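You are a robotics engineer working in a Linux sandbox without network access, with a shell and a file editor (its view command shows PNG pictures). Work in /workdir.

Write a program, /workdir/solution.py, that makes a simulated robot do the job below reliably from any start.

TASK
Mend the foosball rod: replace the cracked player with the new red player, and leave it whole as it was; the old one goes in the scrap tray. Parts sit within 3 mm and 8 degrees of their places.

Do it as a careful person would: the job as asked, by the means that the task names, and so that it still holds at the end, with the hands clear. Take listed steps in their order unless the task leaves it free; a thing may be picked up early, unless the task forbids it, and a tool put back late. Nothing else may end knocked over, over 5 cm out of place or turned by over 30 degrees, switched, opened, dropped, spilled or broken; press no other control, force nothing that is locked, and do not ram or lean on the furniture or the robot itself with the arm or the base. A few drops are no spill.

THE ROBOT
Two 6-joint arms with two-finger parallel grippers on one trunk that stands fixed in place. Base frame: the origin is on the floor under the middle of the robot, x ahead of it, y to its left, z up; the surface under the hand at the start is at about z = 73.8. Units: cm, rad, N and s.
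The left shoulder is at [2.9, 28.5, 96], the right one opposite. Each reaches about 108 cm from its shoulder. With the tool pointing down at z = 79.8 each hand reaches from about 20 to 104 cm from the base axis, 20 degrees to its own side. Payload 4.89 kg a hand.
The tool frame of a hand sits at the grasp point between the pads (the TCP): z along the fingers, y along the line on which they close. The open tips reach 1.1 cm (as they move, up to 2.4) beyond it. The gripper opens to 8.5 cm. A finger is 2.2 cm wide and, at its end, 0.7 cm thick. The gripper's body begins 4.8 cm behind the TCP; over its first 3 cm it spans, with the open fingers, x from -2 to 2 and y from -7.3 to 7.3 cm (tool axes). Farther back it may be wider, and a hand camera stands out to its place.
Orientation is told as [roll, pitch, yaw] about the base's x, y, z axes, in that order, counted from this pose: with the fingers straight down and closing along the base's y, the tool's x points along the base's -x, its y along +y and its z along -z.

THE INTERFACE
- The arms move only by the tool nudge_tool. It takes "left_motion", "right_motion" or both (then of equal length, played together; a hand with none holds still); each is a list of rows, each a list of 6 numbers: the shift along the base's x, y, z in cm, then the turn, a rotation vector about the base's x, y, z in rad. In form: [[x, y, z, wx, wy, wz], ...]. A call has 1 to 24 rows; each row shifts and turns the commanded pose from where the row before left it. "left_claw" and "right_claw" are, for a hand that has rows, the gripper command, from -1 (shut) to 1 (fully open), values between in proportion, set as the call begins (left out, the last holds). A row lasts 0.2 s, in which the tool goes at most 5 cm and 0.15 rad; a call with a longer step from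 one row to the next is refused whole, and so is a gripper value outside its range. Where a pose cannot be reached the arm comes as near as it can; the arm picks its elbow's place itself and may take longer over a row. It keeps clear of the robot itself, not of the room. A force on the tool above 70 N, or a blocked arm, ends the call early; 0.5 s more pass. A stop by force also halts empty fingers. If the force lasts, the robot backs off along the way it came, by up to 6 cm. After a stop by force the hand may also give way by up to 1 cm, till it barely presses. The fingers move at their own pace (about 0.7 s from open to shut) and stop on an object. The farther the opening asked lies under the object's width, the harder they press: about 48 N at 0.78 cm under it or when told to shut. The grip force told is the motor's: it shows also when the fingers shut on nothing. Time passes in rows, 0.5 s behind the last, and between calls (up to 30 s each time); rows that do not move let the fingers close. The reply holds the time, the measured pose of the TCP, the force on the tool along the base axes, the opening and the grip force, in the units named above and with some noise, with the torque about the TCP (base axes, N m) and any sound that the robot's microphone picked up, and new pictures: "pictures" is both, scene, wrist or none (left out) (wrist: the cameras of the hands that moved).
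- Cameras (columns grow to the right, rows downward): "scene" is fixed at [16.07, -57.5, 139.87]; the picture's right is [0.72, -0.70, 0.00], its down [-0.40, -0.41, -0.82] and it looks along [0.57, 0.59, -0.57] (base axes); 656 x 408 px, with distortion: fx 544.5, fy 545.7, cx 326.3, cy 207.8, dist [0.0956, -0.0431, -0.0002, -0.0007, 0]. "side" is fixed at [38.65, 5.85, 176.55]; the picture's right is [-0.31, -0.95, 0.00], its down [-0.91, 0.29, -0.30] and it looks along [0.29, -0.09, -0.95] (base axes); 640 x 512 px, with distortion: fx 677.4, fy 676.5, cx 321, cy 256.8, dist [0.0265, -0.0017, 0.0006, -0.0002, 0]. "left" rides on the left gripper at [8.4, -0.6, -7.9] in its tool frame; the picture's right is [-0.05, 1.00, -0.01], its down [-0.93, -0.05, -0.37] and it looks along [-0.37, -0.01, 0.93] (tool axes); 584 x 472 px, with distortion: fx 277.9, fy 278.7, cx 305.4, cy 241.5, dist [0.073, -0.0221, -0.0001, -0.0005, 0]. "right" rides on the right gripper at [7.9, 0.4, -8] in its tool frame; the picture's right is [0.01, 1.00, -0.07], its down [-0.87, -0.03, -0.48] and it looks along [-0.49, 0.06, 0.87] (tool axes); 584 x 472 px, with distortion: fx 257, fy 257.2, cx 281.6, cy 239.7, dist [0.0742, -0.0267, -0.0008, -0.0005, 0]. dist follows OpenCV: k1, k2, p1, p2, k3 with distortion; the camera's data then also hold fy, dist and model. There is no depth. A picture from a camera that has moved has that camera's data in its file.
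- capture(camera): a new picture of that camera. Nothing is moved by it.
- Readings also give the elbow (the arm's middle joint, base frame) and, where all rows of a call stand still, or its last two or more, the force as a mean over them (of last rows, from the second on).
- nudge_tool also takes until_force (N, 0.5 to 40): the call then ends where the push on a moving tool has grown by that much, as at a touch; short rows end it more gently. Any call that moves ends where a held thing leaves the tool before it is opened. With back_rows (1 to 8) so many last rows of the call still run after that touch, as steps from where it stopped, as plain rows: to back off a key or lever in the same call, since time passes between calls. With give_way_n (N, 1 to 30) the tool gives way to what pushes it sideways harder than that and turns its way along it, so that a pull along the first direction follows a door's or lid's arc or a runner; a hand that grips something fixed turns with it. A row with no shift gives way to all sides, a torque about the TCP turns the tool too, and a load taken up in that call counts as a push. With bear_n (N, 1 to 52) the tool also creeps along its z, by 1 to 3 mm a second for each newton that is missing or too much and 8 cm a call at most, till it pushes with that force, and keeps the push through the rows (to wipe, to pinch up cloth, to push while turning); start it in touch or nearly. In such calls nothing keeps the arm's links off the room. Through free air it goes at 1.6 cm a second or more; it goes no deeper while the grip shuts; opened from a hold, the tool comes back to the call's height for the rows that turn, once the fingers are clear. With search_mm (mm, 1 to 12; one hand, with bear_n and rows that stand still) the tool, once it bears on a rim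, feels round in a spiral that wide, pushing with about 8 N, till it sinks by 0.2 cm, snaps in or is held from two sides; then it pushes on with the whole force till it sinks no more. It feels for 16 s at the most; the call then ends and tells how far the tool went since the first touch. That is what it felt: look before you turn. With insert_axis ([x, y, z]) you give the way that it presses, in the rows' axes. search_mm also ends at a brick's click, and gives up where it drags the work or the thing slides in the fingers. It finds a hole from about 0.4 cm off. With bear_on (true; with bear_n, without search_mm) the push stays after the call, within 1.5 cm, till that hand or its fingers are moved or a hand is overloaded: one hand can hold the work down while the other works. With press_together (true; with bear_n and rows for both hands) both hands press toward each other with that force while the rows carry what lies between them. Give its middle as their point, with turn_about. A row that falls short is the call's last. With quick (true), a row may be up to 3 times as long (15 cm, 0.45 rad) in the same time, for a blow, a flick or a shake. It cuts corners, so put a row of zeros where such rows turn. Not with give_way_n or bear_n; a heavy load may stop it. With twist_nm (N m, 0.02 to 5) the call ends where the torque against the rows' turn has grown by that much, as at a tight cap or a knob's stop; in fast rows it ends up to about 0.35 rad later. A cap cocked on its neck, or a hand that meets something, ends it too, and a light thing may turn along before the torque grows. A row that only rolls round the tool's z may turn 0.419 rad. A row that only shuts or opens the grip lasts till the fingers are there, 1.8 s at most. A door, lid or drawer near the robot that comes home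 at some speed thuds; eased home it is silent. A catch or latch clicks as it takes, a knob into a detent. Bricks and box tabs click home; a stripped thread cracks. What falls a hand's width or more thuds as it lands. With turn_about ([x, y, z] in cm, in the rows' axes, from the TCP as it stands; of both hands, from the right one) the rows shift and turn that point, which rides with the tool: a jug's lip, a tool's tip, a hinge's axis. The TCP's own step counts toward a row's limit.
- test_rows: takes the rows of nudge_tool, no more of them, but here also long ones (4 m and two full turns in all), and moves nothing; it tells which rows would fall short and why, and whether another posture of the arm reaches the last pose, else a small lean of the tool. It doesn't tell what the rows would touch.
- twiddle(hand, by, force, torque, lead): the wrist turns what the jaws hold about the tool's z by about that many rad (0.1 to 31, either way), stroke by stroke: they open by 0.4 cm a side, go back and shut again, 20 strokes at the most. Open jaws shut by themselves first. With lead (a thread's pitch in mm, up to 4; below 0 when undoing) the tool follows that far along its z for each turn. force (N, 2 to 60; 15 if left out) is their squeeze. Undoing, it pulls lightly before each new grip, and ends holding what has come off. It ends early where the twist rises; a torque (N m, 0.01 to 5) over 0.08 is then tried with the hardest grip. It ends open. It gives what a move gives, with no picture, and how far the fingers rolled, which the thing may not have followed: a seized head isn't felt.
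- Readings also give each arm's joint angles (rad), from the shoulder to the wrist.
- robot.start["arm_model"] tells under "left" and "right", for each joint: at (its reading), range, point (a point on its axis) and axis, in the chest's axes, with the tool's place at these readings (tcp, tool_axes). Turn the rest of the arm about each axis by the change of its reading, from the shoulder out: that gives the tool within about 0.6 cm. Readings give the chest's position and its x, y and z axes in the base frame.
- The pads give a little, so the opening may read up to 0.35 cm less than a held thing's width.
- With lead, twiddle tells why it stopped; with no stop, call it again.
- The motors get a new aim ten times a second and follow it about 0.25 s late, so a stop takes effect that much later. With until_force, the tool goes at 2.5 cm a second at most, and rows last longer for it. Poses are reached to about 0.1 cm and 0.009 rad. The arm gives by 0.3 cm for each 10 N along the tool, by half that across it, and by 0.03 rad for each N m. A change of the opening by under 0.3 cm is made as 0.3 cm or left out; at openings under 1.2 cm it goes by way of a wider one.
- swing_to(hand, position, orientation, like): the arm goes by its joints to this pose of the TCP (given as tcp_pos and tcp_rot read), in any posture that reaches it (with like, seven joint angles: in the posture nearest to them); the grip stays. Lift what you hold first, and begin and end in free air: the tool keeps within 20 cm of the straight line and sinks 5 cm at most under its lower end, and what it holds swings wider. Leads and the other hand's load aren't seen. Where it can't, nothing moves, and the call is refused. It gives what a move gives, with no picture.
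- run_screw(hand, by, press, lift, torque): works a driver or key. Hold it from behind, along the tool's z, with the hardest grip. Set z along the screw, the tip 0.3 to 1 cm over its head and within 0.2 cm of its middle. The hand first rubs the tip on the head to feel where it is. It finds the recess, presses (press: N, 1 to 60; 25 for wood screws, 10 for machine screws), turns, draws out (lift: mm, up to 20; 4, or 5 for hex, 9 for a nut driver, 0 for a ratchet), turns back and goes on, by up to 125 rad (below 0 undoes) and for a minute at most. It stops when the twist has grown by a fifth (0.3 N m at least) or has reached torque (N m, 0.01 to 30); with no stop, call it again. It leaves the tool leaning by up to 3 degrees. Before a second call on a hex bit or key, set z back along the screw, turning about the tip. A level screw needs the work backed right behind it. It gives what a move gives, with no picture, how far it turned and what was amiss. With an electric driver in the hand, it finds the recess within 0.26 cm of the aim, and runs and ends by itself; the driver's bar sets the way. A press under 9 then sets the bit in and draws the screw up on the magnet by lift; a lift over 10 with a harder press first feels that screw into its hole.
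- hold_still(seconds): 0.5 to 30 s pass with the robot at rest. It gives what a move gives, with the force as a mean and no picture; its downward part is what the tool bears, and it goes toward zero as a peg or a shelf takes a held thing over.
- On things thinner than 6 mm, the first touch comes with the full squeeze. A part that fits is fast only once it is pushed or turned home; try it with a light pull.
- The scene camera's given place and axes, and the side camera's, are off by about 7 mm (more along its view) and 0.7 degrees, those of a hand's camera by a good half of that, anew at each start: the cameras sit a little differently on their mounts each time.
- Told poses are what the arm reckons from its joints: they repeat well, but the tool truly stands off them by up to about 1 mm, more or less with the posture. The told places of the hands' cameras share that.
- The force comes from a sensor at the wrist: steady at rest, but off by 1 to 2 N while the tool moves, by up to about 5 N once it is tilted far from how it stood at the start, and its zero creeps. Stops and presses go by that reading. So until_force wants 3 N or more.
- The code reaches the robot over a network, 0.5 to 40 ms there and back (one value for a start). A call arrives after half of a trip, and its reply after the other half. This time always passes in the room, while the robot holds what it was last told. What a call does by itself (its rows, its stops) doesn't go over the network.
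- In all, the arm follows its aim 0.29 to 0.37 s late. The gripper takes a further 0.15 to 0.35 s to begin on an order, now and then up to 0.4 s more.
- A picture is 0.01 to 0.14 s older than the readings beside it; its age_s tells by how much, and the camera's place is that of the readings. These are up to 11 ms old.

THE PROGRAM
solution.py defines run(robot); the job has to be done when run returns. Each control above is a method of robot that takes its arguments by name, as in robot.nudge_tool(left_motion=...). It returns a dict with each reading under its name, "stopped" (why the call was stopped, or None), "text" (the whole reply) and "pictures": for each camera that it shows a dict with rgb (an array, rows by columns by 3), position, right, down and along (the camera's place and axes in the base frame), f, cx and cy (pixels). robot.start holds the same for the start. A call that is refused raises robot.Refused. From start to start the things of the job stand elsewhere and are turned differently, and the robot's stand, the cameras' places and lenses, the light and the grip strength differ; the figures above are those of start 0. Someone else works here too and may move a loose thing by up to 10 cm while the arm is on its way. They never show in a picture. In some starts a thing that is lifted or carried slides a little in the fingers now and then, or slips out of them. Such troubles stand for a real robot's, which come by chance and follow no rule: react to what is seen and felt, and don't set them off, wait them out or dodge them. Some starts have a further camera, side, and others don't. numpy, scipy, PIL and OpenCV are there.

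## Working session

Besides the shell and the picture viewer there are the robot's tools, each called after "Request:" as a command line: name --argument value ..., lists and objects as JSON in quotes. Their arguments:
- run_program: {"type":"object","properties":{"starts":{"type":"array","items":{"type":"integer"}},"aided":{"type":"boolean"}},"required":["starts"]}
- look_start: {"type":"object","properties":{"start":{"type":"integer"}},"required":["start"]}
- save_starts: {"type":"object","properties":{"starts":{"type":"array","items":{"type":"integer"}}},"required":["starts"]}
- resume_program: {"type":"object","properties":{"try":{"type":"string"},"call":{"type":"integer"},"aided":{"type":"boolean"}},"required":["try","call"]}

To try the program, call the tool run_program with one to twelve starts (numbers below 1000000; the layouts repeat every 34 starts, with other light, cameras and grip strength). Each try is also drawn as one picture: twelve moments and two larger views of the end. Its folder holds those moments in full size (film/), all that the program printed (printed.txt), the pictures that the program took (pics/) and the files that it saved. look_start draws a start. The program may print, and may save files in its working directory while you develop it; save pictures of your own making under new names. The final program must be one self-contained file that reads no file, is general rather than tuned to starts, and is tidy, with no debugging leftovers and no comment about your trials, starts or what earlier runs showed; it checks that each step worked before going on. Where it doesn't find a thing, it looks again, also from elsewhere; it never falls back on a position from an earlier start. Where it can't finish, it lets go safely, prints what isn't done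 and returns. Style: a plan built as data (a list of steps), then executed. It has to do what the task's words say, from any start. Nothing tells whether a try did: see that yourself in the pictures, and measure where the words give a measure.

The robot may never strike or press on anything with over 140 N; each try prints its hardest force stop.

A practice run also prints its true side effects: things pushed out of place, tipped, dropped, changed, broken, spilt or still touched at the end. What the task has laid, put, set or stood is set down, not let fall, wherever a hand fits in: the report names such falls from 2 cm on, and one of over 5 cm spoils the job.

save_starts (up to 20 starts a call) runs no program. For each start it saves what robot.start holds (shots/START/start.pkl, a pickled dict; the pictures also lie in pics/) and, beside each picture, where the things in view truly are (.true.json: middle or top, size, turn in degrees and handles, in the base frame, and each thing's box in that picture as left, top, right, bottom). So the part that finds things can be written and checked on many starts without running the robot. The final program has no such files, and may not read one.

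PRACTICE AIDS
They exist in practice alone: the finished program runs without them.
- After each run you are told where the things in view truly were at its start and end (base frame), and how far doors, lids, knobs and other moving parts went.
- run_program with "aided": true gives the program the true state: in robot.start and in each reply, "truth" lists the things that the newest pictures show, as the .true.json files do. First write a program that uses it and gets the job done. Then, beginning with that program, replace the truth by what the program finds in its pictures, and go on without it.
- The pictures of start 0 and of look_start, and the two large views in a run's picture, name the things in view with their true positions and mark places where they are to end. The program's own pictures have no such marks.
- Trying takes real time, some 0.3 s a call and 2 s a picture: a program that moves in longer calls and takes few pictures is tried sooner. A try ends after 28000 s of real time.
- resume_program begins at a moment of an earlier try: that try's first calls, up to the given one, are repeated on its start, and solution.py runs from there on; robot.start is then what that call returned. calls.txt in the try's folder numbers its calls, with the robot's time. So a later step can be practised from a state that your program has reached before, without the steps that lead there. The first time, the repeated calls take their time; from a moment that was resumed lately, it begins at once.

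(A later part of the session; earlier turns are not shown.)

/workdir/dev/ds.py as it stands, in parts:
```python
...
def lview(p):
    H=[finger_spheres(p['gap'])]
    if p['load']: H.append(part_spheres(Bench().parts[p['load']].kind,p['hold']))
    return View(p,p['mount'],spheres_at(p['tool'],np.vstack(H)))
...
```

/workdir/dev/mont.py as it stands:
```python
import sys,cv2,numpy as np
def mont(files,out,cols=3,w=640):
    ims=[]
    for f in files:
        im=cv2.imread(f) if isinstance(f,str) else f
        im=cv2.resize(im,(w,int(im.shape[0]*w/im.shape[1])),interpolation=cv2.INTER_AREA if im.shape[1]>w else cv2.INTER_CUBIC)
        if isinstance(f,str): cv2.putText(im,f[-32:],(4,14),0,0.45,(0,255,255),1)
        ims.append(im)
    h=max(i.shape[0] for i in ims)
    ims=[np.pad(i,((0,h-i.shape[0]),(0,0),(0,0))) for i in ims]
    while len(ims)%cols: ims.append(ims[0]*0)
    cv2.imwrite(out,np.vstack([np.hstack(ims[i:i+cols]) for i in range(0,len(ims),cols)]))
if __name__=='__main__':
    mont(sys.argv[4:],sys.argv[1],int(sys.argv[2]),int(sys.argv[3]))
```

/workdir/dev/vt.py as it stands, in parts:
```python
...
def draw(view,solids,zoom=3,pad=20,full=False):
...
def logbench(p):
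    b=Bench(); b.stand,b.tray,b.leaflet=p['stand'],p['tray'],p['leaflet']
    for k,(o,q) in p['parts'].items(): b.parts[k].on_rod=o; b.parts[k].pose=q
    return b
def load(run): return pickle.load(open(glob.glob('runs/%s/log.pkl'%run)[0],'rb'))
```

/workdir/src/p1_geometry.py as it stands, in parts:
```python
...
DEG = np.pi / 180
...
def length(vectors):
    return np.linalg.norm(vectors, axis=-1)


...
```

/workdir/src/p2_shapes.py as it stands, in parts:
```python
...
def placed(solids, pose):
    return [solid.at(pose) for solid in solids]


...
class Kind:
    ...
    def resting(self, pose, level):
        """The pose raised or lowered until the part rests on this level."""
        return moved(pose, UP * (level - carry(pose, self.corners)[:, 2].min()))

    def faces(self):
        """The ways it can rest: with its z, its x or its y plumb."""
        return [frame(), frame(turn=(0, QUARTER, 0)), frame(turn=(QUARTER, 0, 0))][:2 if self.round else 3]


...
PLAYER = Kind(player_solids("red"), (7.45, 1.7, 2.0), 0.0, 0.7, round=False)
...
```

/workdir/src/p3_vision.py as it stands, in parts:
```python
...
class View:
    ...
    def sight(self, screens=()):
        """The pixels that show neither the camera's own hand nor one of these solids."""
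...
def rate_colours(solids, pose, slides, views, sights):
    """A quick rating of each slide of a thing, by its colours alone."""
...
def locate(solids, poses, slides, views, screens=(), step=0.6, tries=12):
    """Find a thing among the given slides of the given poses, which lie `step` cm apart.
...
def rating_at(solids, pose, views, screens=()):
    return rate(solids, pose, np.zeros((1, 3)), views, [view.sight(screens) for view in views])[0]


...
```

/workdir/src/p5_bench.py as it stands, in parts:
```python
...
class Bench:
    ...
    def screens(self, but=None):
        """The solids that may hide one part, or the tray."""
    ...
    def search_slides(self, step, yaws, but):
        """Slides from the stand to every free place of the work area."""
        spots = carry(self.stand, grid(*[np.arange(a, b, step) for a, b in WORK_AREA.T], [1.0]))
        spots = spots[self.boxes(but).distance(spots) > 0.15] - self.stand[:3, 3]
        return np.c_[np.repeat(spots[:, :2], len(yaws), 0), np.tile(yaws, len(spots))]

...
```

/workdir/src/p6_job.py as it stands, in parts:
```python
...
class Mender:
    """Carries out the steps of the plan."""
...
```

```bash
cd /workdir && cat src/p6*.py
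```

```text
# ------------------------------------------------------------------------------------- the job

GLIMPSED, LIKELY, CERTAIN = 0.25, 0.37, 0.55    # ratings of a match
ATTEMPTS = 8                                    # at one step of the plan
SQUARE_WITHIN = 4 * DEG
DOWN = [0, 0, -1]

# Stances to look from, for the right arm (the left one's are mirrored): heading from straight
# across the bench, tilt (degrees), and the TCP's place short of, beside and over the stand.
OVERVIEWS = [(0, 15, 12, 13, 36), (0, 15, 12, -13, 36)]
CLOSE_VIEWS = [(70, -15, 4, 7, 36), (75, 30, 8, 0, 19), (5, 45, 8, 0, 15), (-60, 25, 8, 0, 19)]
FURTHER_VIEWS = [(70, 0, 14, 4, 36), (-60, 0, 14, -4, 36)]


class Mender:
    """Carries out the steps of the plan."""

    def __init__(self, robot):
        self.robot = robot
        self.bench = Bench()
        self.arms = [Arm(robot, "right"), Arm(robot, "left")]    # the better placed one first
        self.active = None       # the arm at work
        self.under_way = None    # the latest transfer
        self.survey_views = []   # pictures of the whole bench as it is now

    # Moving about

    def room(self, arm, gap, but=None):
        boxes, level, load = self.bench.boxes(but), self.bench.level, arm.load_spheres()
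        return lambda stances: np.min([arm.room(stances, opening, boxes, level, load)
                                       for opening in {round(arm.gap, 1), round(gap, 1)}], 0)

    def go(self, arm, *stances, gap=None):
        """Travel to the first of these stances to which there is a clear way."""
        room = self.room(arm, arm.gap if gap is None else gap)
        for stance in stances:
            rows = route(arm, stance, room)
            if rows is not None:
                if arm.follow(rows, gap=gap):
                    raise Setback("the arm was stopped on its way")
                return
        raise Setback("there is no clear way for the hand")

    def withdraw(self, arm):
        self.go(arm, np.r_[arm.base + (32, -16 * arm.mirror, 20), 0, 0])

    def engage(self, arm):
        """Give one arm the bench to itself."""
        if arm is not self.active:
            self.withdraw(next(other for other in self.arms if other is not arm))
            self.active = arm
        if not arm.calibrated and self.arms[0].calibrated:
            self.calibrate(arm, self.look_from(arm, OVERVIEWS + CLOSE_VIEWS), 1.2)
            arm.calibrated = True

    def look_from(self, arm, places):
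        """Pictures from those of these places round the stand that the arm can get to."""
        views = []
        gap = None if arm.load else WIDE_OPEN
        for heading, tilt, short, beside, over in places:
            heading = bearing(self.bench.stand[:3, 1]) + arm.mirror * heading * DEG
            offset = UP * over - short * toward(heading) + arm.mirror * beside * toward(heading + QUARTER)
            wish = np.r_[self.bench.stand[:3, 3] + offset, heading, tilt * DEG]
            inward = np.r_[unit((arm.base - wish[:3]) * (1, 1, 0)), 0, 0]
            stances = wish + np.arange(25)[:, None] * inward
            free = (self.room(arm, gap or arm.gap)(stances) > 2) & (arm.posture(stances)[0] < 79)
            if free.any():
                self.go(arm, stances[free.argmax()], gap=gap)
                views.append(arm.look())
        if not views:
            raise Setback("the hand can't get to where it would see the bench")
        return views

    def look_at(self, arm, point, but):
        """Up to two near pictures of a place, from where little is in front of it or behind it."""
        turns = grid(np.arange(-180, 180, 20) * DEG, np.array([-15, 5, 20, 35]) * DEG, (19, 25, 32))
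        stances = np.c_[np.zeros((len(turns), 3)), turns[:, :2]]
        axes = tool_pose(stances)[:, :3, :3]
        rays = axes @ unit(np.array([-0.33, 0, 1])) * turns[:, 2:]
        stances[:, :3] = point - rays - axes @ arm.lens
        lines = -unit(rays)[:, None] * np.arange(3, 25, 1.5)[:, None]
        lines = point + np.concatenate([lines, lines[:, :1] * (-0.6, -0.6, 0)], 1)
        open_view = self.bench.boxes(but).distance(lines).min(1)
        costs = (2 * np.maximum(3 - open_view, 0) + np.abs(turns[:, 1]) + 0.1 * turns[:, 2]
                 + strain(arm, stances, WIDE_OPEN, self.bench.boxes(), self.bench.level + 6, 4))
        costs[self.room(arm, WIDE_OPEN)(stances) < 1.5] = np.inf
        views = []
        while len(views) < 2 and np.isfinite(costs).any():
            best = [stances[i] for i in np.argsort(costs)[:8] if np.isfinite(costs[i])]
            self.go(arm, *best, gap=WIDE_OPEN)
            views.append(arm.look())
            costs[unit(rays) @ unit(point - views[-1].pose[:3, 3]) > np.cos(33 * DEG)] = np.inf
        return views

    # Finding things

    def sight_stand(self, pictures):
        """The stand's likely poses in these pictures, the best first."""
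        arms = {arm.side: arm for arm in self.arms}
        slides = grid(np.arange(45, 106, 1.2), np.arange(-60, 61, 1.2), np.arange(-150, -29, 20) * DEG)
        found = [locate(WHOLE_ROD, [frame(UP * BENCH_LEVEL)], slides,
                        [arms[name].view(picture) if name in arms else View(picture)], step=1.2)
                 for name, picture in pictures.items()]
        support = [rating + sum(max(agreed - 0.25, 0) for other, agreed in found
                                if other is not pose and length(other[:3, 3] - pose[:3, 3]) < 5) / 2
                   for pose, rating in found]
        return [found[i][0] for i in np.argsort(support)[::-1] if support[i] > 0.33]

    def stand_guesses(self):
        """Poses that the stand may have: from the first pictures, then from other places."""
        yield from self.sight_stand(self.robot.start["pictures"])
        for across, arm in product((30, 5), list(self.arms)):
            self.bench.stand = None
            self.engage(arm)
            self.go(arm, np.array([58, -across * arm.mirror, BENCH_LEVEL + 42, 0, 15 * DEG]))
            yield from self.sight_stand({name: self.robot.capture(camera=name)["pictures"][name]
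                                         for name in (arm.side, "scene")})

    def calibrate(self, arm, views, jump):
        """Fit the stand's pose, and that of the camera on its mount, to pictures of the stand."""
        stand, mount, solids = self.bench.stand, arm.mount.copy(), self.bench.rod()
        leeway = 0.002 if any(other.calibrated for other in self.arms) else 2.0
        spread = [leeway] * 3 + [leeway / 20] + [0.4, 0.4, 0.7] + [0.01] * 3

        def pose_of(values):
            return moved(stand, values[:3], UP * values[3])

        self.bench.stand = pose_of(fit(solids, pose_of, spread, views, jump=jump,
                                       mount_of=lambda values: mount @ frame(values[4:7], values[7:])))
        return rating_at(solids, self.bench.stand, views)

    def find_stand(self):
        """Find the stand and the leaflet behind it, and choose the arm to work with."""
        bench = self.bench
        for bench.stand in self.stand_guesses():
            at_top = np.array([np.r_[carry(bench.stand, UP * 30), bearing(bench.stand[:3, 0]) + turn,
                                     ROD_TILTS[0]] for turn in (0, np.pi)])
            self.arms.sort(key=lambda arm: arm.posture(at_top)[0].min())
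            self.engage(self.arms[0])
            views = self.survey_views = self.look_from(self.arms[0], OVERVIEWS)
            levels = [moved(bench.stand, UP * rise) for rise in (-1.6, -0.8, 0, 0.8, 1.6)]
            near = grid(*[np.arange(-7, 8)] * 2, np.arange(-60, 61, 20) * DEG)
            bench.stand = locate(WHOLE_ROD, levels, near, views, step=1.0, tries=1)[0]
            if self.calibrate(self.arms[0], views, 1.5) > LIKELY:
                break
        else:
            raise GiveUp("the rod's stand was not found")
        behind = grid(*[np.arange(-24, 25, 1.5)] * 2, np.arange(-30, 31, 10) * DEG)
        leaflet, rating = locate(LEAFLET, [bench.stand @ frame((14, 16, 0))], behind, views,
                                 bench.screens(), step=1.5)
        bench.leaflet = leaflet if rating > CERTAIN else None

    def measure_stand(self):
        """Look at the stand from all round, which fixes its place and calibrates the camera."""
        arm, bench = self.arms[0], self.bench
        views = self.survey_views = self.survey_views + self.look_from(arm, CLOSE_VIEWS)
        self.calibrate(arm, views, 1.2)
        if self.calibrate(arm, views, 0.3) < LIKELY:
            raise Setback("the near pictures don't show the stand where it should be")
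        arm.calibrated = True
        if bench.leaflet is not None:
            leaflet, bench.leaflet = bench.leaflet, None
            bench.leaflet = follow_up(LEAFLET, leaflet, views[:2], bench.screens())[0]
        bench.note_bare_spots(views[:3])

    def overviews(self):
        """Sets of pictures of the whole bench: those at hand, then new ones, then more."""
        if self.survey_views:
            yield self.survey_views
        self.survey_views = self.look_from(self.active, OVERVIEWS)
        yield self.survey_views
        self.survey_views = self.survey_views + self.look_from(self.active, FURTHER_VIEWS)
        yield self.survey_views

    def find_tray(self):
        bench, screens = self.bench, self.bench.screens("tray")
        slides = bench.search_slides(1.2, np.arange(0, 180, 30) * DEG, "tray")
        for views in self.overviews():
            tray = locate(TRAY, [bench.stand], slides, views[:4], screens, step=1.2)[0]
            tray, rating = settle(TRAY, tray, views[:4], screens)
            if rating > CERTAIN:
                bench.tray = tray
                return
        raise Setback("the scrap tray was not found")

    def sight_part(self, part, slides, views, tries):
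        """The best match for a loose part among slides from the stand, on any of its faces."""
        bench, kind = self.bench, part.kind
        inside = bench.in_tray(np.c_[slides[:, :2], 0 * slides[:, 2]] + bench.stand[:3, 3])
        screens = bench.screens(part)
        grounds = [(~inside, bench.level, screens + placed(TRAY, bench.tray)),
                   (inside, bench.level + TRAY_FLOOR, screens)]
        found = []
        for (there, level, hiding), face in product(grounds, kind.faces()):
            if kind.round and upright(face):
                there = there & (slides[:, 2] == 0)
            if there.any():
                start = kind.resting(bench.stand @ face, level)
                pose = locate(kind.solids, [start], slides[there], views, hiding, tries=tries)[0]
                found.append(settle(kind.solids, pose, views, hiding))
                if kind.round and not upright(face):
                    found += [follow_up(kind.solids, slid(pose, (0, 0, turn)), views, hiding)
                              for turn in (QUARTER, np.pi)]
        return max(found, default=(None, 0.0),
                   key=lambda match: rating_of(match) * exactness(kind.solids, match[0], views, screens))

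    def find_part(self, name):
        """Search the bench for a loose part, and make sure of it from near."""
        bench, part = self.bench, self.bench.parts[name]
        slides = bench.search_slides(0.6, np.arange(0, 360, 20) * DEG, part)
        unchecked, doubtful = np.ones(len(slides), bool), [(None, LIKELY)]
        for views in self.overviews():
            for _ in range(2):
                pose, rating = self.sight_part(part, slides[unchecked], views, 8)
                if rating < GLIMPSED:
                    break
                apart = length(slides[:, :2] + bench.stand[:2, 3] - pose[:2, 3])
                near_views = self.look_at(self.active, carry(pose, part.kind.middle), part)
                pose, rating = self.sight_part(part, slides[apart < 7], near_views or views, 3)
                if rating > CERTAIN:
                    part.pose = pose
                    return
                doubtful.append((pose, rating))
                unchecked &= apart > 3
        part.pose = max(doubtful, key=rating_of)[0]
        if part.pose is None:
            self.survey_views = []
            raise Setback(f"the {name} was not found")

    def confirm(self, part, pose, views):
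        """Make sure that a loose part lies in this pose, which is put right if it is a little off."""
        seen, rating = follow_up(part.kind.solids, pose, views, (),
                                 turns=not (part.kind.round and upright(pose)))
        shift = length(carry(seen, part.kind.corners) - carry(pose, part.kind.corners)).mean()
        if rating < LIKELY or shift > 0.8:
            part.pose, self.survey_views = None, []
            raise Setback(f"the {part.name} is not where it was")
        part.pose = seen if shift > 0.3 else pose

    # Handling parts

    def reach_in(self, arm, stance):
        """Go the last stretch along the fingers, feeling the way. Tells whether they got there."""
        arm.trim(backed(stance, STAND_OFF))
        arm.shift(stance[:3] - arm.stance[:3], 0.5, until_force=6)
        return length(stance[:3] - arm.stance[:3]) < 0.7

    def let_go(self, arm, opening):
        arm.load, self.survey_views = None, []
        arm.stay(2, gap=opening)
        arm.shift(-STAND_OFF * arm.tool[:3, 2], 1.3)

    def grasp(self, part, way):
        """Take hold of a part, on the rod or on the bench, and make sure that the jaws have it."""
        arm = way.arm
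        self.engage(arm)
        self.go(arm, backed(way.stance(way.start), STAND_OFF), gap=way.opening)
        if not part.on_rod:
            self.confirm(part, way.start, [arm.look()])
        pose, part.pose, self.survey_views = self.bench.pose(part), None, []
        arrived = self.reach_in(arm, way.stance(pose))
        if arrived:
            arm.stay(3, gap=max(way.width - part.kind.squeeze, 0))
        if not (arm.holding and -0.35 < arm.gap - way.width < 0.25):
            part.on_rod = part.on_rod and (arm.holding or not arrived)
            self.let_go(arm, way.opening)
            raise Setback(f"the jaws did not close on the {part.name}")
        part.on_rod = False
        self.under_way, arm.load, arm.hold = way, part, way.hold.copy()
        arm.hold[[0, 2], 3] = (np.linalg.inv(arm.tool) @ pose)[[0, 2], 3]

    def foot_height(self, arm):
        """How high the lowest point of the held part is over the bench."""
        return carry(arm.tool @ arm.hold, arm.load.kind.corners)[:, 2].min() - self.bench.level

    def from_rod(self, arm):
        """How far the held part is from the rod's axis."""
        return length((arm.tool @ arm.hold - self.bench.stand)[:2, 3])

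    def lift(self, arm):
        """Raise the held part off the rod or the bench."""
        part, at_rod = arm.load, self.from_rod(arm) < 1.5
        if at_rod and part.kind.press_fit:
            arm.shift(UP * 2, 0.3)
        rise = (ROD_TOP + OVER_ROD if at_rod else OVER_BENCH) - self.foot_height(arm)
        if rise > 0 and arm.shift(UP * rise, 1.0):
            raise Setback(f"the {part.name} does not come free")

    def convey(self, arm, stance):
        """Carry a part low over the bench, rising or sinking plumb and as near the rod as may be."""
        start, end = arm.stance, arm.unwound(stance)
        low, high = sorted((start, end), key=lambda stop: stop[2])
        room = self.room(arm, arm.gap)
        for top in np.linspace(high, raised(low, high[2] - low[2]), 12) if high[2] > low[2] + 8 else ():
            foot = raised(top, low[2] - high[2])
            way = np.vstack([np.linspace(top, foot, 12), np.linspace(foot, low, 8)])
            if room(way).min() > min(2.3, 0.9 * room(low[None])[0]):
                for corner in (top, foot) if start is high else (foot, top):
                    if not np.allclose(corner, low):
                        self.go(arm, corner, end)
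                break
        self.go(arm, end)

    def lower(self, arm, height, force):
        """Lower the held part until it rests, which it should with its foot at this height.

        Returns how far over that height the foot has stopped.
        """
        brisk = max(self.foot_height(arm) - height - 0.5, 0)
        stops = np.r_[np.linspace(0, brisk, int(brisk / 0.5) + 2), brisk + np.arange(1, 9) * 0.15]
        arm.nudge(np.outer(np.diff(stops), (*DOWN, 0, 0, 0)), until_force=force)
        return self.foot_height(arm) - height

    def set_down(self, part, way):
        """Lower the held part until it rests, let go, and look that it stays."""
        arm, bench = way.arm, self.bench
        self.convey(arm, raised(stance_of(way.goal @ np.linalg.inv(arm.hold)), OVER_BENCH))
        if self.lower(arm, carry(way.goal, part.kind.corners)[:, 2].min() - bench.level, 4) > 1.2:
            raise Setback(f"something lies under the {part.name}")
        part.pose = moved(way.goal, ((arm.tool @ arm.hold)[:3, 3] - way.goal[:3, 3]) * (1, 1, 0))
        self.let_go(arm, way.opening)
        if bench.in_tray(part.pose[:3, 3]):
            self.find_tray()
        self.confirm(part, part.pose, self.survey_views or [arm.look()])

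    def thread(self, part, way):
        """Bring the held part over the rod's end and down to its seat."""
        arm = way.arm
        hover = raised(stance_of(way.goal @ np.linalg.inv(arm.hold)),
                       lift_for(self.bench, part, way.goal)[0])
        self.convey(arm, hover)
        arm.trim(raised(hover, 0.7 - OVER_ROD))
        arm.shift(UP * (ROD_TOP - 1.0 - self.foot_height(arm)), 0.2, until_force=4)
        for reach in (4, 7):
            if self.foot_height(arm) > ROD_TOP - 0.8:
                arm.stay(bear_n=8, search_mm=reach, insert_axis=DOWN)
        if self.foot_height(arm) > ROD_TOP - 0.8:
            raise Setback(f"the {part.name} did not go onto the rod")
        self.send_home(part, way)

    def send_home(self, part, way):
        """Slide the held part down the rod to its seat, press it home if it snaps on, and let go."""
        arm, seat = way.arm, part.seat + part.kind.low[2]
        if all(self.lower(arm, seat, force) > 0.6 for force in (8, 15)):
            raise Setback(f"the {part.name} sticks short of its seat")
        for force in (26, 38, 52) if part.kind.press_fit else ():
            if "snap" not in arm.reply["text"]:
                arm.stay(5, bear_n=force, insert_axis=DOWN)
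        snapped = "snap" in arm.reply["text"]
        if not part.kind.press_fit:
            arm.shift(UP * 0.1, 0.1)
        part.on_rod = True
        self.let_go(arm, way.opening)
        if part.kind.press_fit and not snapped:
            raise Setback(f"the {part.name} did not snap on")

    def plan_transfer(self, part, goals_for):
        """The next transfer toward the goals, and whether it is the last."""
        pose = self.bench.pose(part)
        for slack, (hands, regrasps) in product((0, 0.5), ((1, 0), (1, 1), (2, 0), (2, 1), (2, 2))):
            way = next_transfer(self.bench, self.arms[:hands], part, pose, goals_for, regrasps, slack)
            if way:
                return way, not regrasps
        part.pose, self.survey_views = None, []
        raise Setback(f"no hand can move the {part.name} from where it is")

    def bring(self, part, goals_for, put, arrived):
        """Bring a part to one of its goals, by way of the bench where it needs another grasp."""
        for _ in range(5):
            if self.bench.pose(part) is None:
                self.find_tray()
                self.find_part(part.name)
            if arrived(part):
                return
            way, last = self.plan_transfer(part, goals_for)
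            self.grasp(part, way)
            self.lift(way.arm)
            (put if last else self.set_down)(part, way)
        raise Setback(f"no good grasp was found for the {part.name}")

    def take_off(self, name):
        bench = self.bench
        self.bring(bench.parts[name], bench.standing_aside, self.set_down, bench.is_aside)

    def scrap(self, name):
        bench = self.bench
        self.bring(bench.parts[name], bench.scrapping, self.set_down, bench.is_scrapped)

    def put_on(self, name):
        part = self.bench.parts[name]
        if part.on_rod:      # it may have slipped down the rod, which the jaws will feel
            way = self.plan_transfer(part, self.bench.seating)[0]
            self.grasp(part, way)
            way.arm.shift(UP * 1.5, 0.3)
            self.send_home(part, way)
        else:
            self.bring(part, self.bench.seating, self.thread, lambda part: part.on_rod)

    def twist(self, part, views):
        """How far a player is turned on the rod."""
        twists = np.arange(-27, 28, 1.5) * DEG
        sights = [view.sight() for view in views]
        return max(twists, key=lambda twist: rate(self.bench.rod(part, twist), self.bench.stand,
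                                                  np.zeros((1, 3)), views, sights)[0])

    def square(self, part, twist):
        """Turn a player on the rod to where it belongs, by closing the jaws loosely round one end."""
        bench, boxes = self.bench, self.bench.boxes(part)
        for (x, width), arm in product(PLAYER_ENDS, self.arms):
            loose, opening = width + 0.05, min(4 + 3 * abs(x * twist), WIDE_OPEN)
            aims = [np.r_[carry(bench.seat(part), (x, 0, 0)), bearing(-x * bench.stand[:3, 0]), tilt]
                    for tilt in np.arange(35, 80, 10) * DEG]
            stances = pinching(aims, loose, 0.3, bench.level)
            costs = strain(arm, stances, opening, boxes, bench.level, 0, slack=0.15)
            if np.isfinite(costs).any():
                self.engage(arm)
                self.go(arm, backed(stances[costs.argmin()], STAND_OFF), gap=opening)
                if self.reach_in(arm, stances[costs.argmin()]):
                    arm.stay(3, gap=loose)
                self.let_go(arm, opening)
                return

    def square_players(self):
        """Look the finished rod over. The players have play on it: set right any that are turned.

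        One that turns takes those over it along, so they are all done from there upward.
        """
        views = self.look_from(self.active, CLOSE_VIEWS)
        askew = 0.0
        for part in sorted(self.bench.parts.values(), key=lambda part: part.seat):
            if part.on_rod and not part.kind.round:
                askew = max(askew, abs(self.twist(part, views)))
                if askew > SQUARE_WITHIN:
                    self.square(part, askew)
        if askew > SQUARE_WITHIN:
            raise Setback("a player stood askew")

    def clear_hands(self):
        if self.active:
            self.withdraw(self.active)

    # Recovering

    def free_hand(self):
        """Empty the working hand after a setback, without letting anything fall."""
        arm, bench = self.active, self.bench
        part = arm and arm.load
        if part and not arm.holding:
            part.on_rod = self.from_rod(arm) < 4
            self.let_go(arm, 4.5)
            self.robot.hold_still(seconds=3)
        elif part:
            self.lift(arm)
            self.find_tray()
            held = replace(self.under_way, hold=arm.hold)
            ways = puts(bench, part, held, bench.standing_aside(part, None) + bench.parking(part, held.start))
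            if not ways:
                raise GiveUp(f"there is no free place for the {part.name}")
            self.set_down(part, ways[0])

    def carry_out(self, action, *arguments):
        """Do one step of the plan, trying again after each setback."""
        for _ in range(ATTEMPTS):
            try:
                self.free_hand()
                action(self, *arguments)
                return
            except Setback as setback:
                print("setback:", setback)
        raise GiveUp("it went wrong too often")

    def break_off(self):
        """Let go safely and take the hands away."""
        arm = self.active
        with suppress(Setback, GiveUp):
            self.free_hand()
        with suppress(Setback):
            if arm and arm.load:
                self.lower(arm, 0.0, 4)
        with suppress(Setback):
            if arm and arm.load:
                self.let_go(arm, self.under_way.opening)
            self.clear_hands()


PLAN = [
    ("find the stand", Mender.find_stand),
    ("measure the stand", Mender.measure_stand),
    ("find the scrap tray", Mender.find_tray),
    ("find the new player", Mender.find_part, "new player"),
    ("take off the grip", Mender.take_off, "grip"),
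    ("take off the bumper", Mender.take_off, "bumper"),
    ("take off the top player", Mender.take_off, "top player"),
    ("take off the spacer", Mender.take_off, "spacer"),
    ("scrap the cracked player", Mender.scrap, "cracked player"),
    ("put on the new player", Mender.put_on, "new player"),
    ("put back the spacer", Mender.put_on, "spacer"),
    ("put back the top player", Mender.put_on, "top player"),
    ("put back the bumper", Mender.put_on, "bumper"),
    ("put back the grip", Mender.put_on, "grip"),
    ("see that the players stand square", Mender.square_players),
    ("take the hands away", Mender.clear_hands),
]


def run(robot):
    mender = Mender(robot)
    for number, (label, *step) in enumerate(PLAN):
        try:
            mender.carry_out(*step)
        except GiveUp as reason:
            mender.break_off()
            print(f"could not {label}: {reason}")
            print("not done:", "; ".join(left[0] for left in PLAN[number:]))
            return
        print("done:", label)
```

```bash
cd /workdir && cat dev/ed.py dev/build.sh dev/hook.py dev/x3.py dev/x4.py dev/sm.sh dev/ds.py dev/ev.py dev/t4.py
```

```text
def sub(f,a,b):
    f='/workdir/'+f; s=open(f).read(); assert s.count(a)==1,(f,a,s.count(a)); open(f,'w').write(s.replace(a,b))
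def between(f,a,b,new):
    f='/workdir/'+f; s=open(f).read(); i=s.index(a); j=s.index(b,i) if b else len(s); open(f,'w').write(s[:i]+new+s[j:])
P1,P2,P3,P4,P5,P6='src/p1_geometry.py src/p2_shapes.py src/p3_vision.py src/p4_motion.py src/p5_bench.py src/p6_job.py'.split()
cd /workdir; cat src/p*.py > solution.py; [ "$1" = final ] || cat dev/hook.py $2 >> solution.py; python3 -c "import ast;ast.parse(open('/workdir/solution.py').read())"; date


# ======== practice-only logging
import pickle, sys, time
np.set_printoptions(precision=2,suppress=True,linewidth=220)
_LOG=[]; _M=[]
_TN={'grip':'black rod grip','bumper':'rubber bumper','spacer':'white spacer','top player':'red player','new player':'red player','cracked player':'cracked player'}
def _who():
    f=sys._getframe(2); n=[]
    while f and len(n)<4:
        if not f.f_code.co_name.startswith(('_','<')): n.append(f.f_code.co_name)
        f=f.f_back
    return '<'.join(x for x in n if x not in('nudge','run','bring','look'))
class _Spy:
    def __init__(s,r): s.r=r; s.n=0
    def __getattr__(s,k): return getattr(s.r,k)
    def nudge_tool(s,**a):
        r=s.r.nudge_tool(**a); s.n+=1; h='left' if 'left_motion' in a else 'right'
        ex=[x[:90] for x in r['text'].split('\n') if not x.startswith(('left','right','t:','chest'))]
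        print('  #%d'%s.n,r['t'],h[0],_who(),len(a[h+'_motion']),{k:v for k,v in a.items() if k in('until_force','bear_n','search_mm','give_way_n')} or '',r[h+'_tcp_pos'],'F',r[h+'_contact_force'],'gap',r[h+'_finger_gap'],r[h+'_finger_force'] or '',ex or '')
        return r
    def capture(s,camera):
        r=s.r.capture(camera=camera); s.n+=1; m=_M[0]; b=m.bench
        p=dict(r['pictures'][camera]); a=next((a for a in m.arms if a.side==camera),m.arms[0])
        p.update(n=s.n,who=_who(),truth=r.get('truth'),tool=a.tool,gap=a.gap,mount=a.mount.copy(),load=a.load and a.load.name,hold=None if a.hold is None else a.hold.copy(),stand=b.stand,tray=b.tray,leaflet=b.leaflet,parts={k:(q.on_rod,q.pose) for k,q in b.parts.items()},side=camera,target=getattr(m,'_target',None))
        _LOG.append(p); return r
def _cmp(tag,part,pose):
    T=[t for t in (_LOG[-1]['truth'] or []) if t['name']==_TN[part.name]]
    if pose is None or not T: print('CMP',tag,part.name,None if pose is None else carry(pose,part.kind.middle),[t['centre'] for t in T]); return
    c=carry(pose,part.kind.middle); t=min(T,key=lambda t:length(c-t['centre']))
    print('CMP',tag,part.name,'err',c-t['centre'],'yaw %.0f/%.0f'%(bearing(pose[:3,0])/DEG,t['yaw']),'tilt %.0f/%d'%(np.arccos(np.clip(pose[2,2],-1,1))/DEG,t['tilt']))
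def _wrap(cls,name,after):
    f=getattr(cls,name)
    def _g(s,*a,**k):
        if name=='confirm': s._target=(a[0].name,a[1])
        try: return f(s,*a,**k)
        finally: after(s,*a)
    setattr(cls,name,_g)
_wrap(Mender,'confirm',lambda s,part,*a:_cmp('confirm',part,part.pose))
_tw=Mender.twist
def _twist(s,part,v):
    r=_tw(s,part,v); T=[t for t in (_LOG[-1]['truth'] or []) if t['name']=='red player' and abs(t['centre'][2]-s.bench.level-part.seat)<1]
    print('TWIST',part.name[:3],'%.1f'%(r/DEG),*['/%.0f'%(t['yaw']-bearing(s.bench.stand[:3,0])/DEG) for t in T]); return r
Mender.twist=_twist
_lo=Mender.lower
def _lower(s,*a):
    r=_lo(s,*a); print('  stop at %.2f'%r); return r
Mender.lower=_lower
_ra=rating_at
def rating_at(*a,**k):
    r=_ra(*a,**k); print('  rating %.2f'%r,_who(),a[1][:3,3]); return r
_mi=Mender.__init__
def _init(s,r): _M.append(s); _mi(s,r)
Mender.__init__=_init
_pt=Mender.plan_transfer
def _plan(s,part,*a):
    t=time.process_time(); w,l=_pt(s,part,*a); S=np.linalg.inv(s.bench.stand); d=np.array([1,1,1,1/DEG,1/DEG])
    print('PLAN',part.name,w.arm.side,l,'cost %.1f w %.1f'%(w.cost,w.width),(w.stance(S@w.start)*d).round(),(w.stance(S@w.goal)*d).round(),'cpu %.1f'%(time.process_time()-t)); return w,l
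Mender.plan_transfer=_plan
_run=run
def run(robot):
    try:
        _run(_Spy(robot))
        if '_extra' in globals(): _extra(_M[0])
    except Exception as x:
        import traceback; print('CRASH',repr(x)); print(traceback.format_exc()[-1500:].replace('Error','Err').replace('GiveUp','Give-up'))
    finally:
        pickle.dump(_LOG,open('log.pkl','wb')); print('cpu',round(time.process_time())); print(' '*2500+'.')
# practice-only faults of my own making
_done=set()
def _once(*k):
    if k in _done: return False
    _done.add(k); print('FAULT',*k); return True
_sd=Mender.set_down
def _set_down(m,part,way):
    arm=way.arm; b=m.bench
    if part.name not in('cracked player','new player') and _once('tip',part.name):
        m.convey(arm,raised(way.stance(way.goal),7.0 if part.kind.round else 9.0))
        T=arm.tool; ax=T[:3,1]*1.05 if part.kind.round else toward(arm.stance[3])*.85*arm.mirror
        arm.nudge([np.r_[0,0,-.6 if part.kind.round else -.5,ax/8]]*8); arm.load=None
        arm.stay(2,gap=6); arm.nudge([np.r_[0,0,1,-ax/8]]*8); raise Setback('x')
    _sd(m,part,way)
Mender.set_down=_set_down
_lg=Mender.let_go
def _let_go(m,arm,opening):
    p=arm.load
    if p and p.on_rod and not p.kind.round and arm.holding and _once('twist',p.name):
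        arm.nudge([[0,0,0,0,0,.04 if p.name=='top player' else -.04]]*5,turn_about=list(((m.bench.stand-arm.tool)[:3,3]*(1,1,0))))
    _lg(m,arm,opening)
Mender.let_go=_let_go
# practice-only faults of my own making
_done=set()
def _once(*k):
    if k in _done: return False
    _done.add(k); print('FAULT',*k); return True
_th=Mender.thread
def _thread(m,part,way):
    rng=np.random.default_rng(int(m.bench.stand[0,3]*1000)+len(_done)); s=rng.choice([-1,1])
    if _once('hold',part.name):
        arm=way.arm; arm.hold=moved(arm.hold,(rng.uniform(-.3,.3),0,rng.uniform(-.4,.1)),(0,s*8*DEG,0))
    _th(m,part,way)
Mender.thread=_thread
_pl=Mender.plan_transfer
def _pl2(m,part,g):
    if part.name=='cracked player' and _once('tray'):
        b=m.bench; rng=np.random.default_rng(int(b.stand[0,3]*1000)); b.tray=slid(b.tray,(*(rng.uniform(3,9)*toward(rng.uniform(2,4.3)))[:2],0))
    return _pl(m,part,g)
Mender.plan_transfer=_pl2
for d in "$@"; do echo -n "== ${d#runs/}: "; grep -E "^setback|SETBACK|CRASH|Error|could not|TWIST|FINAL|SCATTER|LOST|FAULT|search_mm|^cpu" $d/printed.txt | sed -e 's/.*search_mm.*/search/; s/setback: the/!/; s/setback:/!/; s/ player//; s/  */ /g; s/ out of the fingers//; s/is not where it was/gone/; s/TWIST //' | uniq -c | sed 's/^ *1 //; s/^ *//' | tr '\n' ';' | cut -c1-900; echo; done
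# dataset of loose parts with truth
from vt import *
TN={'black rod grip':GRIP,'rubber bumper':BUMPER,'white spacer':SPACER,'red player':PLAYER,'cracked player':CRACKED}
KN={GRIP:'grip',BUMPER:'bumper',SPACER:'spacer',PLAYER:'player',CRACKED:'cracked'}
def loose(p):
    out=[]
    if p['stand'] is None or p['tray'] is None: return out
    for t in p['truth'] or []:
        if t['name'] in TN and 'centre' in t:
            c=np.array(t['centre'])
            if length(c[:2]-p['stand'][:2,3])>2.5 and -0.5<c[2]-p['stand'][2,3]<4.2:
                if p['load'] and length(c-p['tool'][:3,3])<5: continue
                out.append((TN[t['name']],t))
    return out
def tposes(kind,t):
    """candidate true poses"""
    c=np.array(t['centre']); out=[]
    if t['tilt']<20 or t['tilt']>160: R=[frame(turn=UP*t['yaw']*DEG)]
    elif kind.round: R=[frame(turn=UP*y*DEG)@kind.faces()[1] for y in range(0,360,15)]
    else: R=[frame(turn=UP*t['yaw']*DEG)@kind.faces()[2]]
    return [moved(r,c-carry(r,kind.middle)) for r in R]
def lview(p):
    H=[finger_spheres(p['gap'])]
    if p['load']: H.append(part_spheres(Bench().parts[p['load']].kind,p['hold']))
    return View(p,p['mount'],spheres_at(p['tool'],np.vstack(H)))
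RUNS=sorted(os.path.basename(os.path.dirname(f)) for f in glob.glob('runs/0[01]*/log.pkl') if os.path.basename(os.path.dirname(f))[:3]>='006')
if __name__=='__main__':
    from collections import Counter
    C=Counter()
    for r in RUNS:
        for p in load(r):
            for k,t in loose(p):
                C[(KN[k],p['who'].split('<')[0],'up' if t['tilt']<20 or t['tilt']>160 else 'side')]+=1
    for k in sorted(C): print(k,C[k])
from ds import *
from multiprocessing import Pool
KK={v:k for k,v in KN.items()}
NAME={'grip':'grip','bumper':'bumper','spacer':'spacer','player':'new player','cracked':'cracked player'}
def mender(p,things):
    m=Mender.__new__(Mender); b=m.bench=logbench(p)
    for n in('grip','bumper','spacer','new player','top player','cracked player'):
        if not b.parts[n].on_rod: b.parts[n].pose=None
    for i,(k,pose) in enumerate(things): b.parts['x%d'%i]=Part('x',KK[k],0,False,pose)
    return m
def things_of(c):
    out=[]
    for k,t in c['all']:
        P=tposes(KK[k],t)
        if length(carry(c['pose'],KK[c['kind']].middle)-t['centre'])<.3: continue
        out+=[(k,q) for q in P[:12:3]]
    return out
def perr(kind,a,b):
    if a is None: return 99,99
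    d=length((carry(a,kind.middle)-carry(b,kind.middle))[:2])
    if upright(a)!=upright(b): return d,-1
    if kind.round and upright(a): return d,0
    ax=2 if kind.round else 0; per=180 if kind.round and not kind.press_fit else 360
    return d,abs(((bearing(a[:3,ax])-bearing(b[:3,ax]))/DEG+per/2)%per-per/2)
def crop(v,kind,pose,text):
    im=cv2.resize(draw(v,placed(kind.solids,pose),3,14),(140,140),interpolation=cv2.INTER_AREA); cv2.putText(im,text,(2,10),0,.35,(0,255,255)); return im
def near_case(c):
    p=c['p']; kind=KK[c['kind']]; v=lview(p); th=things_of(c); m=mender(p,th); b=m.bench; part=Part('t',kind,0,False)
    fu,r0=follow_up(kind.solids,slid(c['pose'],(.1,-.1,0)),[v],b.screens(),turns=not(kind.round and upright(c['pose'])))
    sl=b.search_slides(0.6,np.arange(0,360,20)*DEG,part); ap=length(sl[:,:2]+b.stand[:2,3]-c['pose'][:2,3])
    V=[v]+[lview(q) for q in c.get('more',[])]; pose,r1=m.sight_part(part,sl[ap<7],V,3)
    m=mender(p,th+[(c['kind'],c['pose'])]); b=m.bench
    sl=b.search_slides(0.6,np.arange(0,360,20)*DEG,part); ap=length(sl[:,:2]+b.stand[:2,3]-c['pose'][:2,3])
    fp,r2=m.sight_part(part,sl[ap<18],V,5)
    tag=c['run'][1:3]+'/'+c['run'][9:]+'#%d'%p['n']
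    return dict(key=(c['kind'],'up' if upright(c['pose']) else 'side'),r0=r0,e0=perr(kind,fu,c['pose']),r1=r1,e1=perr(kind,pose,c['pose']),r2=r2,tag=tag,
      i0=crop(v,kind,fu,tag+' %.2f'%r0),i1=crop(v,kind,c['pose'] if pose is None else pose,tag+' %.2f/%.2f'%(r1,r0)),i2=None if fp is None else crop(v,kind,fp,c['kind']+' %.2f'%r2))
def over_case(a):
    o,i=a; ps=o['ps']; k,tp=o['things'][i]; kind=KK[k]; vs=[lview(p) for p in ps[:NV]]; part=Part('t',kind,0,False)
    m=mender(ps[0],o['things'][:i]+o['things'][i+1:]); b=m.bench
    fu,r0=settle(kind.solids,tp,vs,b.screens())
    pose,r1=m.sight_part(part,b.search_slides(0.6,np.arange(0,360,20)*DEG,part),vs,8)
    m=mender(ps[0],o['things']); b=m.bench
    fp,r2=m.sight_part(part,b.search_slides(0.6,np.arange(0,360,20)*DEG,part),vs,8)
    tag=o['run'][1:3]+'/'+o['run'][9:]+'#%d'%ps[0]['n']
    def bv(q): return max(vs,key=lambda v:Sketch(v,placed(kind.solids,q),v.sight(b.screens()[:2])).share-.002*v.distance(q[:3,3]))
    pose_=tp if pose is None else pose
    return dict(key=(k,'up' if upright(tp) else 'side'),r0=r0,e0=perr(kind,fu,tp),r1=r1,e1=perr(kind,pose,tp),r2=r2,tag=tag,
      i0=crop(bv(fu),kind,fu,tag+' %.2f'%r0),i1=crop(bv(pose_),kind,pose_,tag+' %.2f/%.2f'%(r1,r0)),i2=None if fp is None else crop(bv(fp),kind,fp,k+' %.2f'%r2))
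if __name__=='__main__':
    mode=sys.argv[1]; kinds=sys.argv[2].split(',') if len(sys.argv)>2 and sys.argv[2]!='all' else list(KK); NV=int(sys.argv[3]) if len(sys.argv)>3 else 2
    cv2.setNumThreads(0)
    if mode=='near': f=near_case; cs=[c for c in pickle.load(open('v/near.pkl','rb')) if c['kind'] in kinds]
    else:
        f=over_case; cs=[]; seen=set()
        for o in sorted(pickle.load(open('v/over.pkl','rb')),key=lambda o:-len(o['ps'])):
            for i,(k,q) in enumerate(o['things']):
                key=(o['run'][4:],k,tuple(q[:2,3].round()))
                if k in kinds and key not in seen and not np.allclose(o['ps'][0]['mount'],np.eye(4)): seen.add(key); cs.append((o,i))
    with Pool(2) as P: R=P.map(f,cs,1)
    bad=lambda e:e[0]>(.5 if mode=='near' else 1.5) or (mode=='near' and (e[1]<0 or e[1]>12))
    for key in sorted({r['key'] for r in R}):
        S=[r for r in R if r['key']==key]; q=lambda n:np.sort([r[n] for r in S])
        print('%-8s%-5s%3d'%(*key,len(S)),'true',q('r0')[:4],'med %.2f'%np.median(q('r0')),'off',sum(bad(r['e0']) for r in S),'wrong',sum(bad(r['e1']) for r in S),'false med %.2f'%np.median(q('r2')),q('r2')[-4:])
    pad=lambda l:l[:10]+[np.zeros((140,140,3),np.uint8)]*(10-len(l[:10]))
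    W=[r for r in R if bad(r['e1'])]
    mont(pad([r['i0'] for r in sorted(R,key=lambda r:r['r0'])])+pad([r['i0'] for r in W])+pad([r['i1'] for r in W])+pad([r['i2'] for r in sorted(R,key=lambda r:-r['r2'])]),'v/a.png',10,140)
from ev import *
for r,lo,hi in(('012_start49',64,74),('012_start49',82,90),('012_start49',98,108),('012_start60',60,71)):
    L=[p for p in load(r) if lo<p['n']<hi]; q=logbench(L[-1]).parts['bumper']; m=mender(L[-1],[]); b=m.bench
    sl=b.search_slides(0.6,np.arange(0,360,20)*DEG,None); ap=length(sl[:,:2]+b.stand[:2,3]-q.pose[:2,3]); V=[lview(p) for p in L[-3:-1]]
    pose,r1=m.sight_part(b.parts['bumper'],sl[ap<7],V,3); print(r,np.round(perr(BUMPER,pose,q.pose),1),'%.2f ex %.2f (wrong %.2f)'%(r1,exactness(BUMPER.solids,pose,V,()),exactness(BUMPER.solids,q.pose,V,())))
L=load('012_start86'); print([p['n'] for p in L if p['truth']][-3:],[(p['n'],p['who'][:7]) for p in L if 106<p['n']<135])
for ns in((110,112),(114,116)):
    P=[p for p in L if p['n'] in ns]; m=Mender.__new__(Mender); b=m.bench=logbench(P[0]); V=[lview(p) for p in P]; part=b.parts['top player']
    pose,r=m.sight_part(part,b.search_slides(0.6,np.arange(0,360,20)*DEG,part),V,8); print(pose[:3].round(1).tolist(),r)
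```

View /workdir/v/a.png

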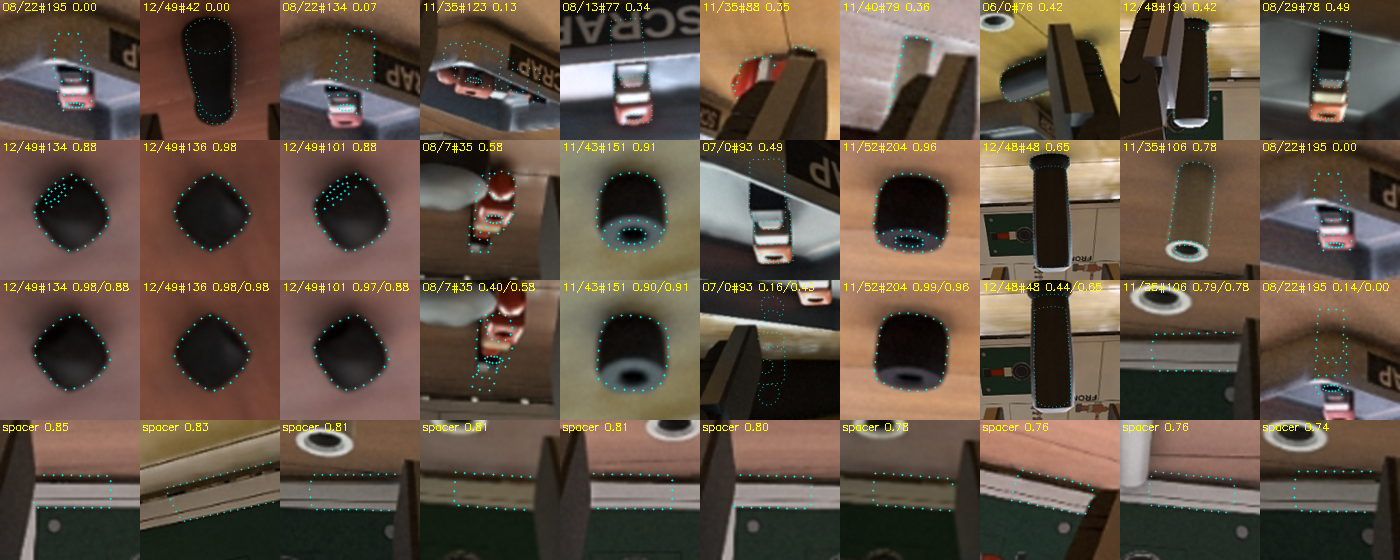

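```bash
cd /workdir && export OMP_NUM_THREADS=1 OPENBLAS_NUM_THREADS=1 && cat dev/vt.py && cat > dev/t4.py <<'E'
from ev import *
L=load('012_start86'); print([(p['n'],p['who'][:7]) for p in L if 100<p['n']<140])
P=[p for p in L if p['n'] in (110,112,114,116)]; m=Mender.__new__(Mender); b=m.bench=logbench(P[0]); V=[lview(p) for p in P]; part=b.parts['top player']
print(b.stand[:3])
k=PLAYER; st=k.resting(b.stand@k.faces()[1],b.level)
sl=b.search_slides(0.6,np.arange(0,360,20)*DEG,part); ap=length(sl[:,:2]+b.stand[:2,3]-(78,9))
pose,r=locate(k.solids,[st],sl[ap<6],V,b.screens(part),tries=4); print(pose[:3],r)
s=np.array([[0,0,0.]])
for vs in (V[:2],V[2:],V): print(rate_colours(k.solids,pose,s,vs,[v.sight(b.screens(part)) for v in vs]),rating_at(k.solids,pose,vs,b.screens(part)))
mont([draw(v,placed(k.solids,pose),3,60) for v in V],'v/a.png',4,350)
E
cd /workdir && bash dev/build.sh && PYTHONPATH=$PYTHONPATH:dev python3 dev/t4.py
```

```text
import sys,glob,pickle,time; sys.path.insert(0,'dev')
import numpy as np
np.set_printoptions(precision=2,suppress=True,linewidth=200)
import os
for f in sorted(glob.glob('src/p*.py')): exec(compile(open(f).read(),f,'exec'))
from mont import mont
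def tfind(truth,name): return sorted([t for t in truth if t['name']==name and 'centre' in t],key=lambda t:t['centre'][2])
def true_stand(T):
    g=tfind(T,'black rod grip')[0]
    return frame([*g['centre'][:2],g['centre'][2]-25.15],UP*g['yaw']*DEG)
def draw(view,solids,zoom=3,pad=20,full=False):
    sk=Sketch(view,solids,view.sight()); px=view.project(sk.points)
    im=view.picture['rgb'][...,::-1]
    if full or not len(px): lo=np.array([0,0]);hi=np.array(view.size[::-1])
    else:
        c=(px.min(0)+px.max(0))/2; r=(px.max(0)-px.min(0)).max()/2+pad
        lo=np.maximum(c-r,0).astype(int);hi=(c+r).astype(int)
    im=cv2.resize(im[lo[1]:hi[1],lo[0]:hi[0]],None,fx=zoom,fy=zoom,interpolation=cv2.INTER_CUBIC)
    for p in px: cv2.circle(im,tuple(np.round((p-lo+.5)*zoom-.5).astype(int).tolist()),1,(255,255,0),-1)
    return im
def hand(p):
    P,R=p['tcp']; g=p['gap']/2
    S=np.array([(x,s*y,z,r) for s in(1,-1) for x,y,z,r in[(0,g+.5,.3,1.3),(0,g+.8,-1.5,1.5),(0,g+1.8,-3.5,2),(0,5.5,-6,2),(0,2.5,-5,2)]])
    return np.c_[S[:,:3]@R.T+P,S[:,3]]
def err(A,B,per=360): return np.r_[A[:3,3]-B[:3,3],((bearing(A[:3,0])-bearing(B[:3,0]))/DEG+per/2)%per-per/2]
def logview(p,at_load=False):
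    H=[finger_spheres(p['gap'])]
    return View(p,p['mount'],spheres_at(p['tool'],np.vstack(H)))
def logbench(p):
    b=Bench(); b.stand,b.tray,b.leaflet=p['stand'],p['tray'],p['leaflet']
    for k,(o,q) in p['parts'].items(): b.parts[k].on_rod=o; b.parts[k].pose=q
    return b
def load(run): return pickle.load(open(glob.glob('runs/%s/log.pkl'%run)[0],'rb'))
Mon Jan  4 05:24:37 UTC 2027
[(110, 'look_fr'), (112, 'look_fr'), (114, 'look_at'), (116, 'look_at'), (118, 'look_fr'), (120, 'look_fr'), (122, 'look_at'), (124, 'look_at'), (126, 'look_at'), (128, 'look_fr'), (130, 'look_fr'), (132, 'look_fr'), (134, 'look_fr'), (136, 'look_at'), (138, 'look_at')]
[[ 0.52  0.86  0.   83.69]
 [-0.86  0.52  0.   18.68]
 [ 0.    0.    1.   73.59]]
[[-0.    1.   -0.02 79.79]
 [-0.   -0.02 -1.    7.2 ]
 [-1.    0.    0.   78.59]] 0.8153759996537273
[-0.62] 0.8153759996537273
[0.] 0.0
[-0.62] 0.8153759996537273
```

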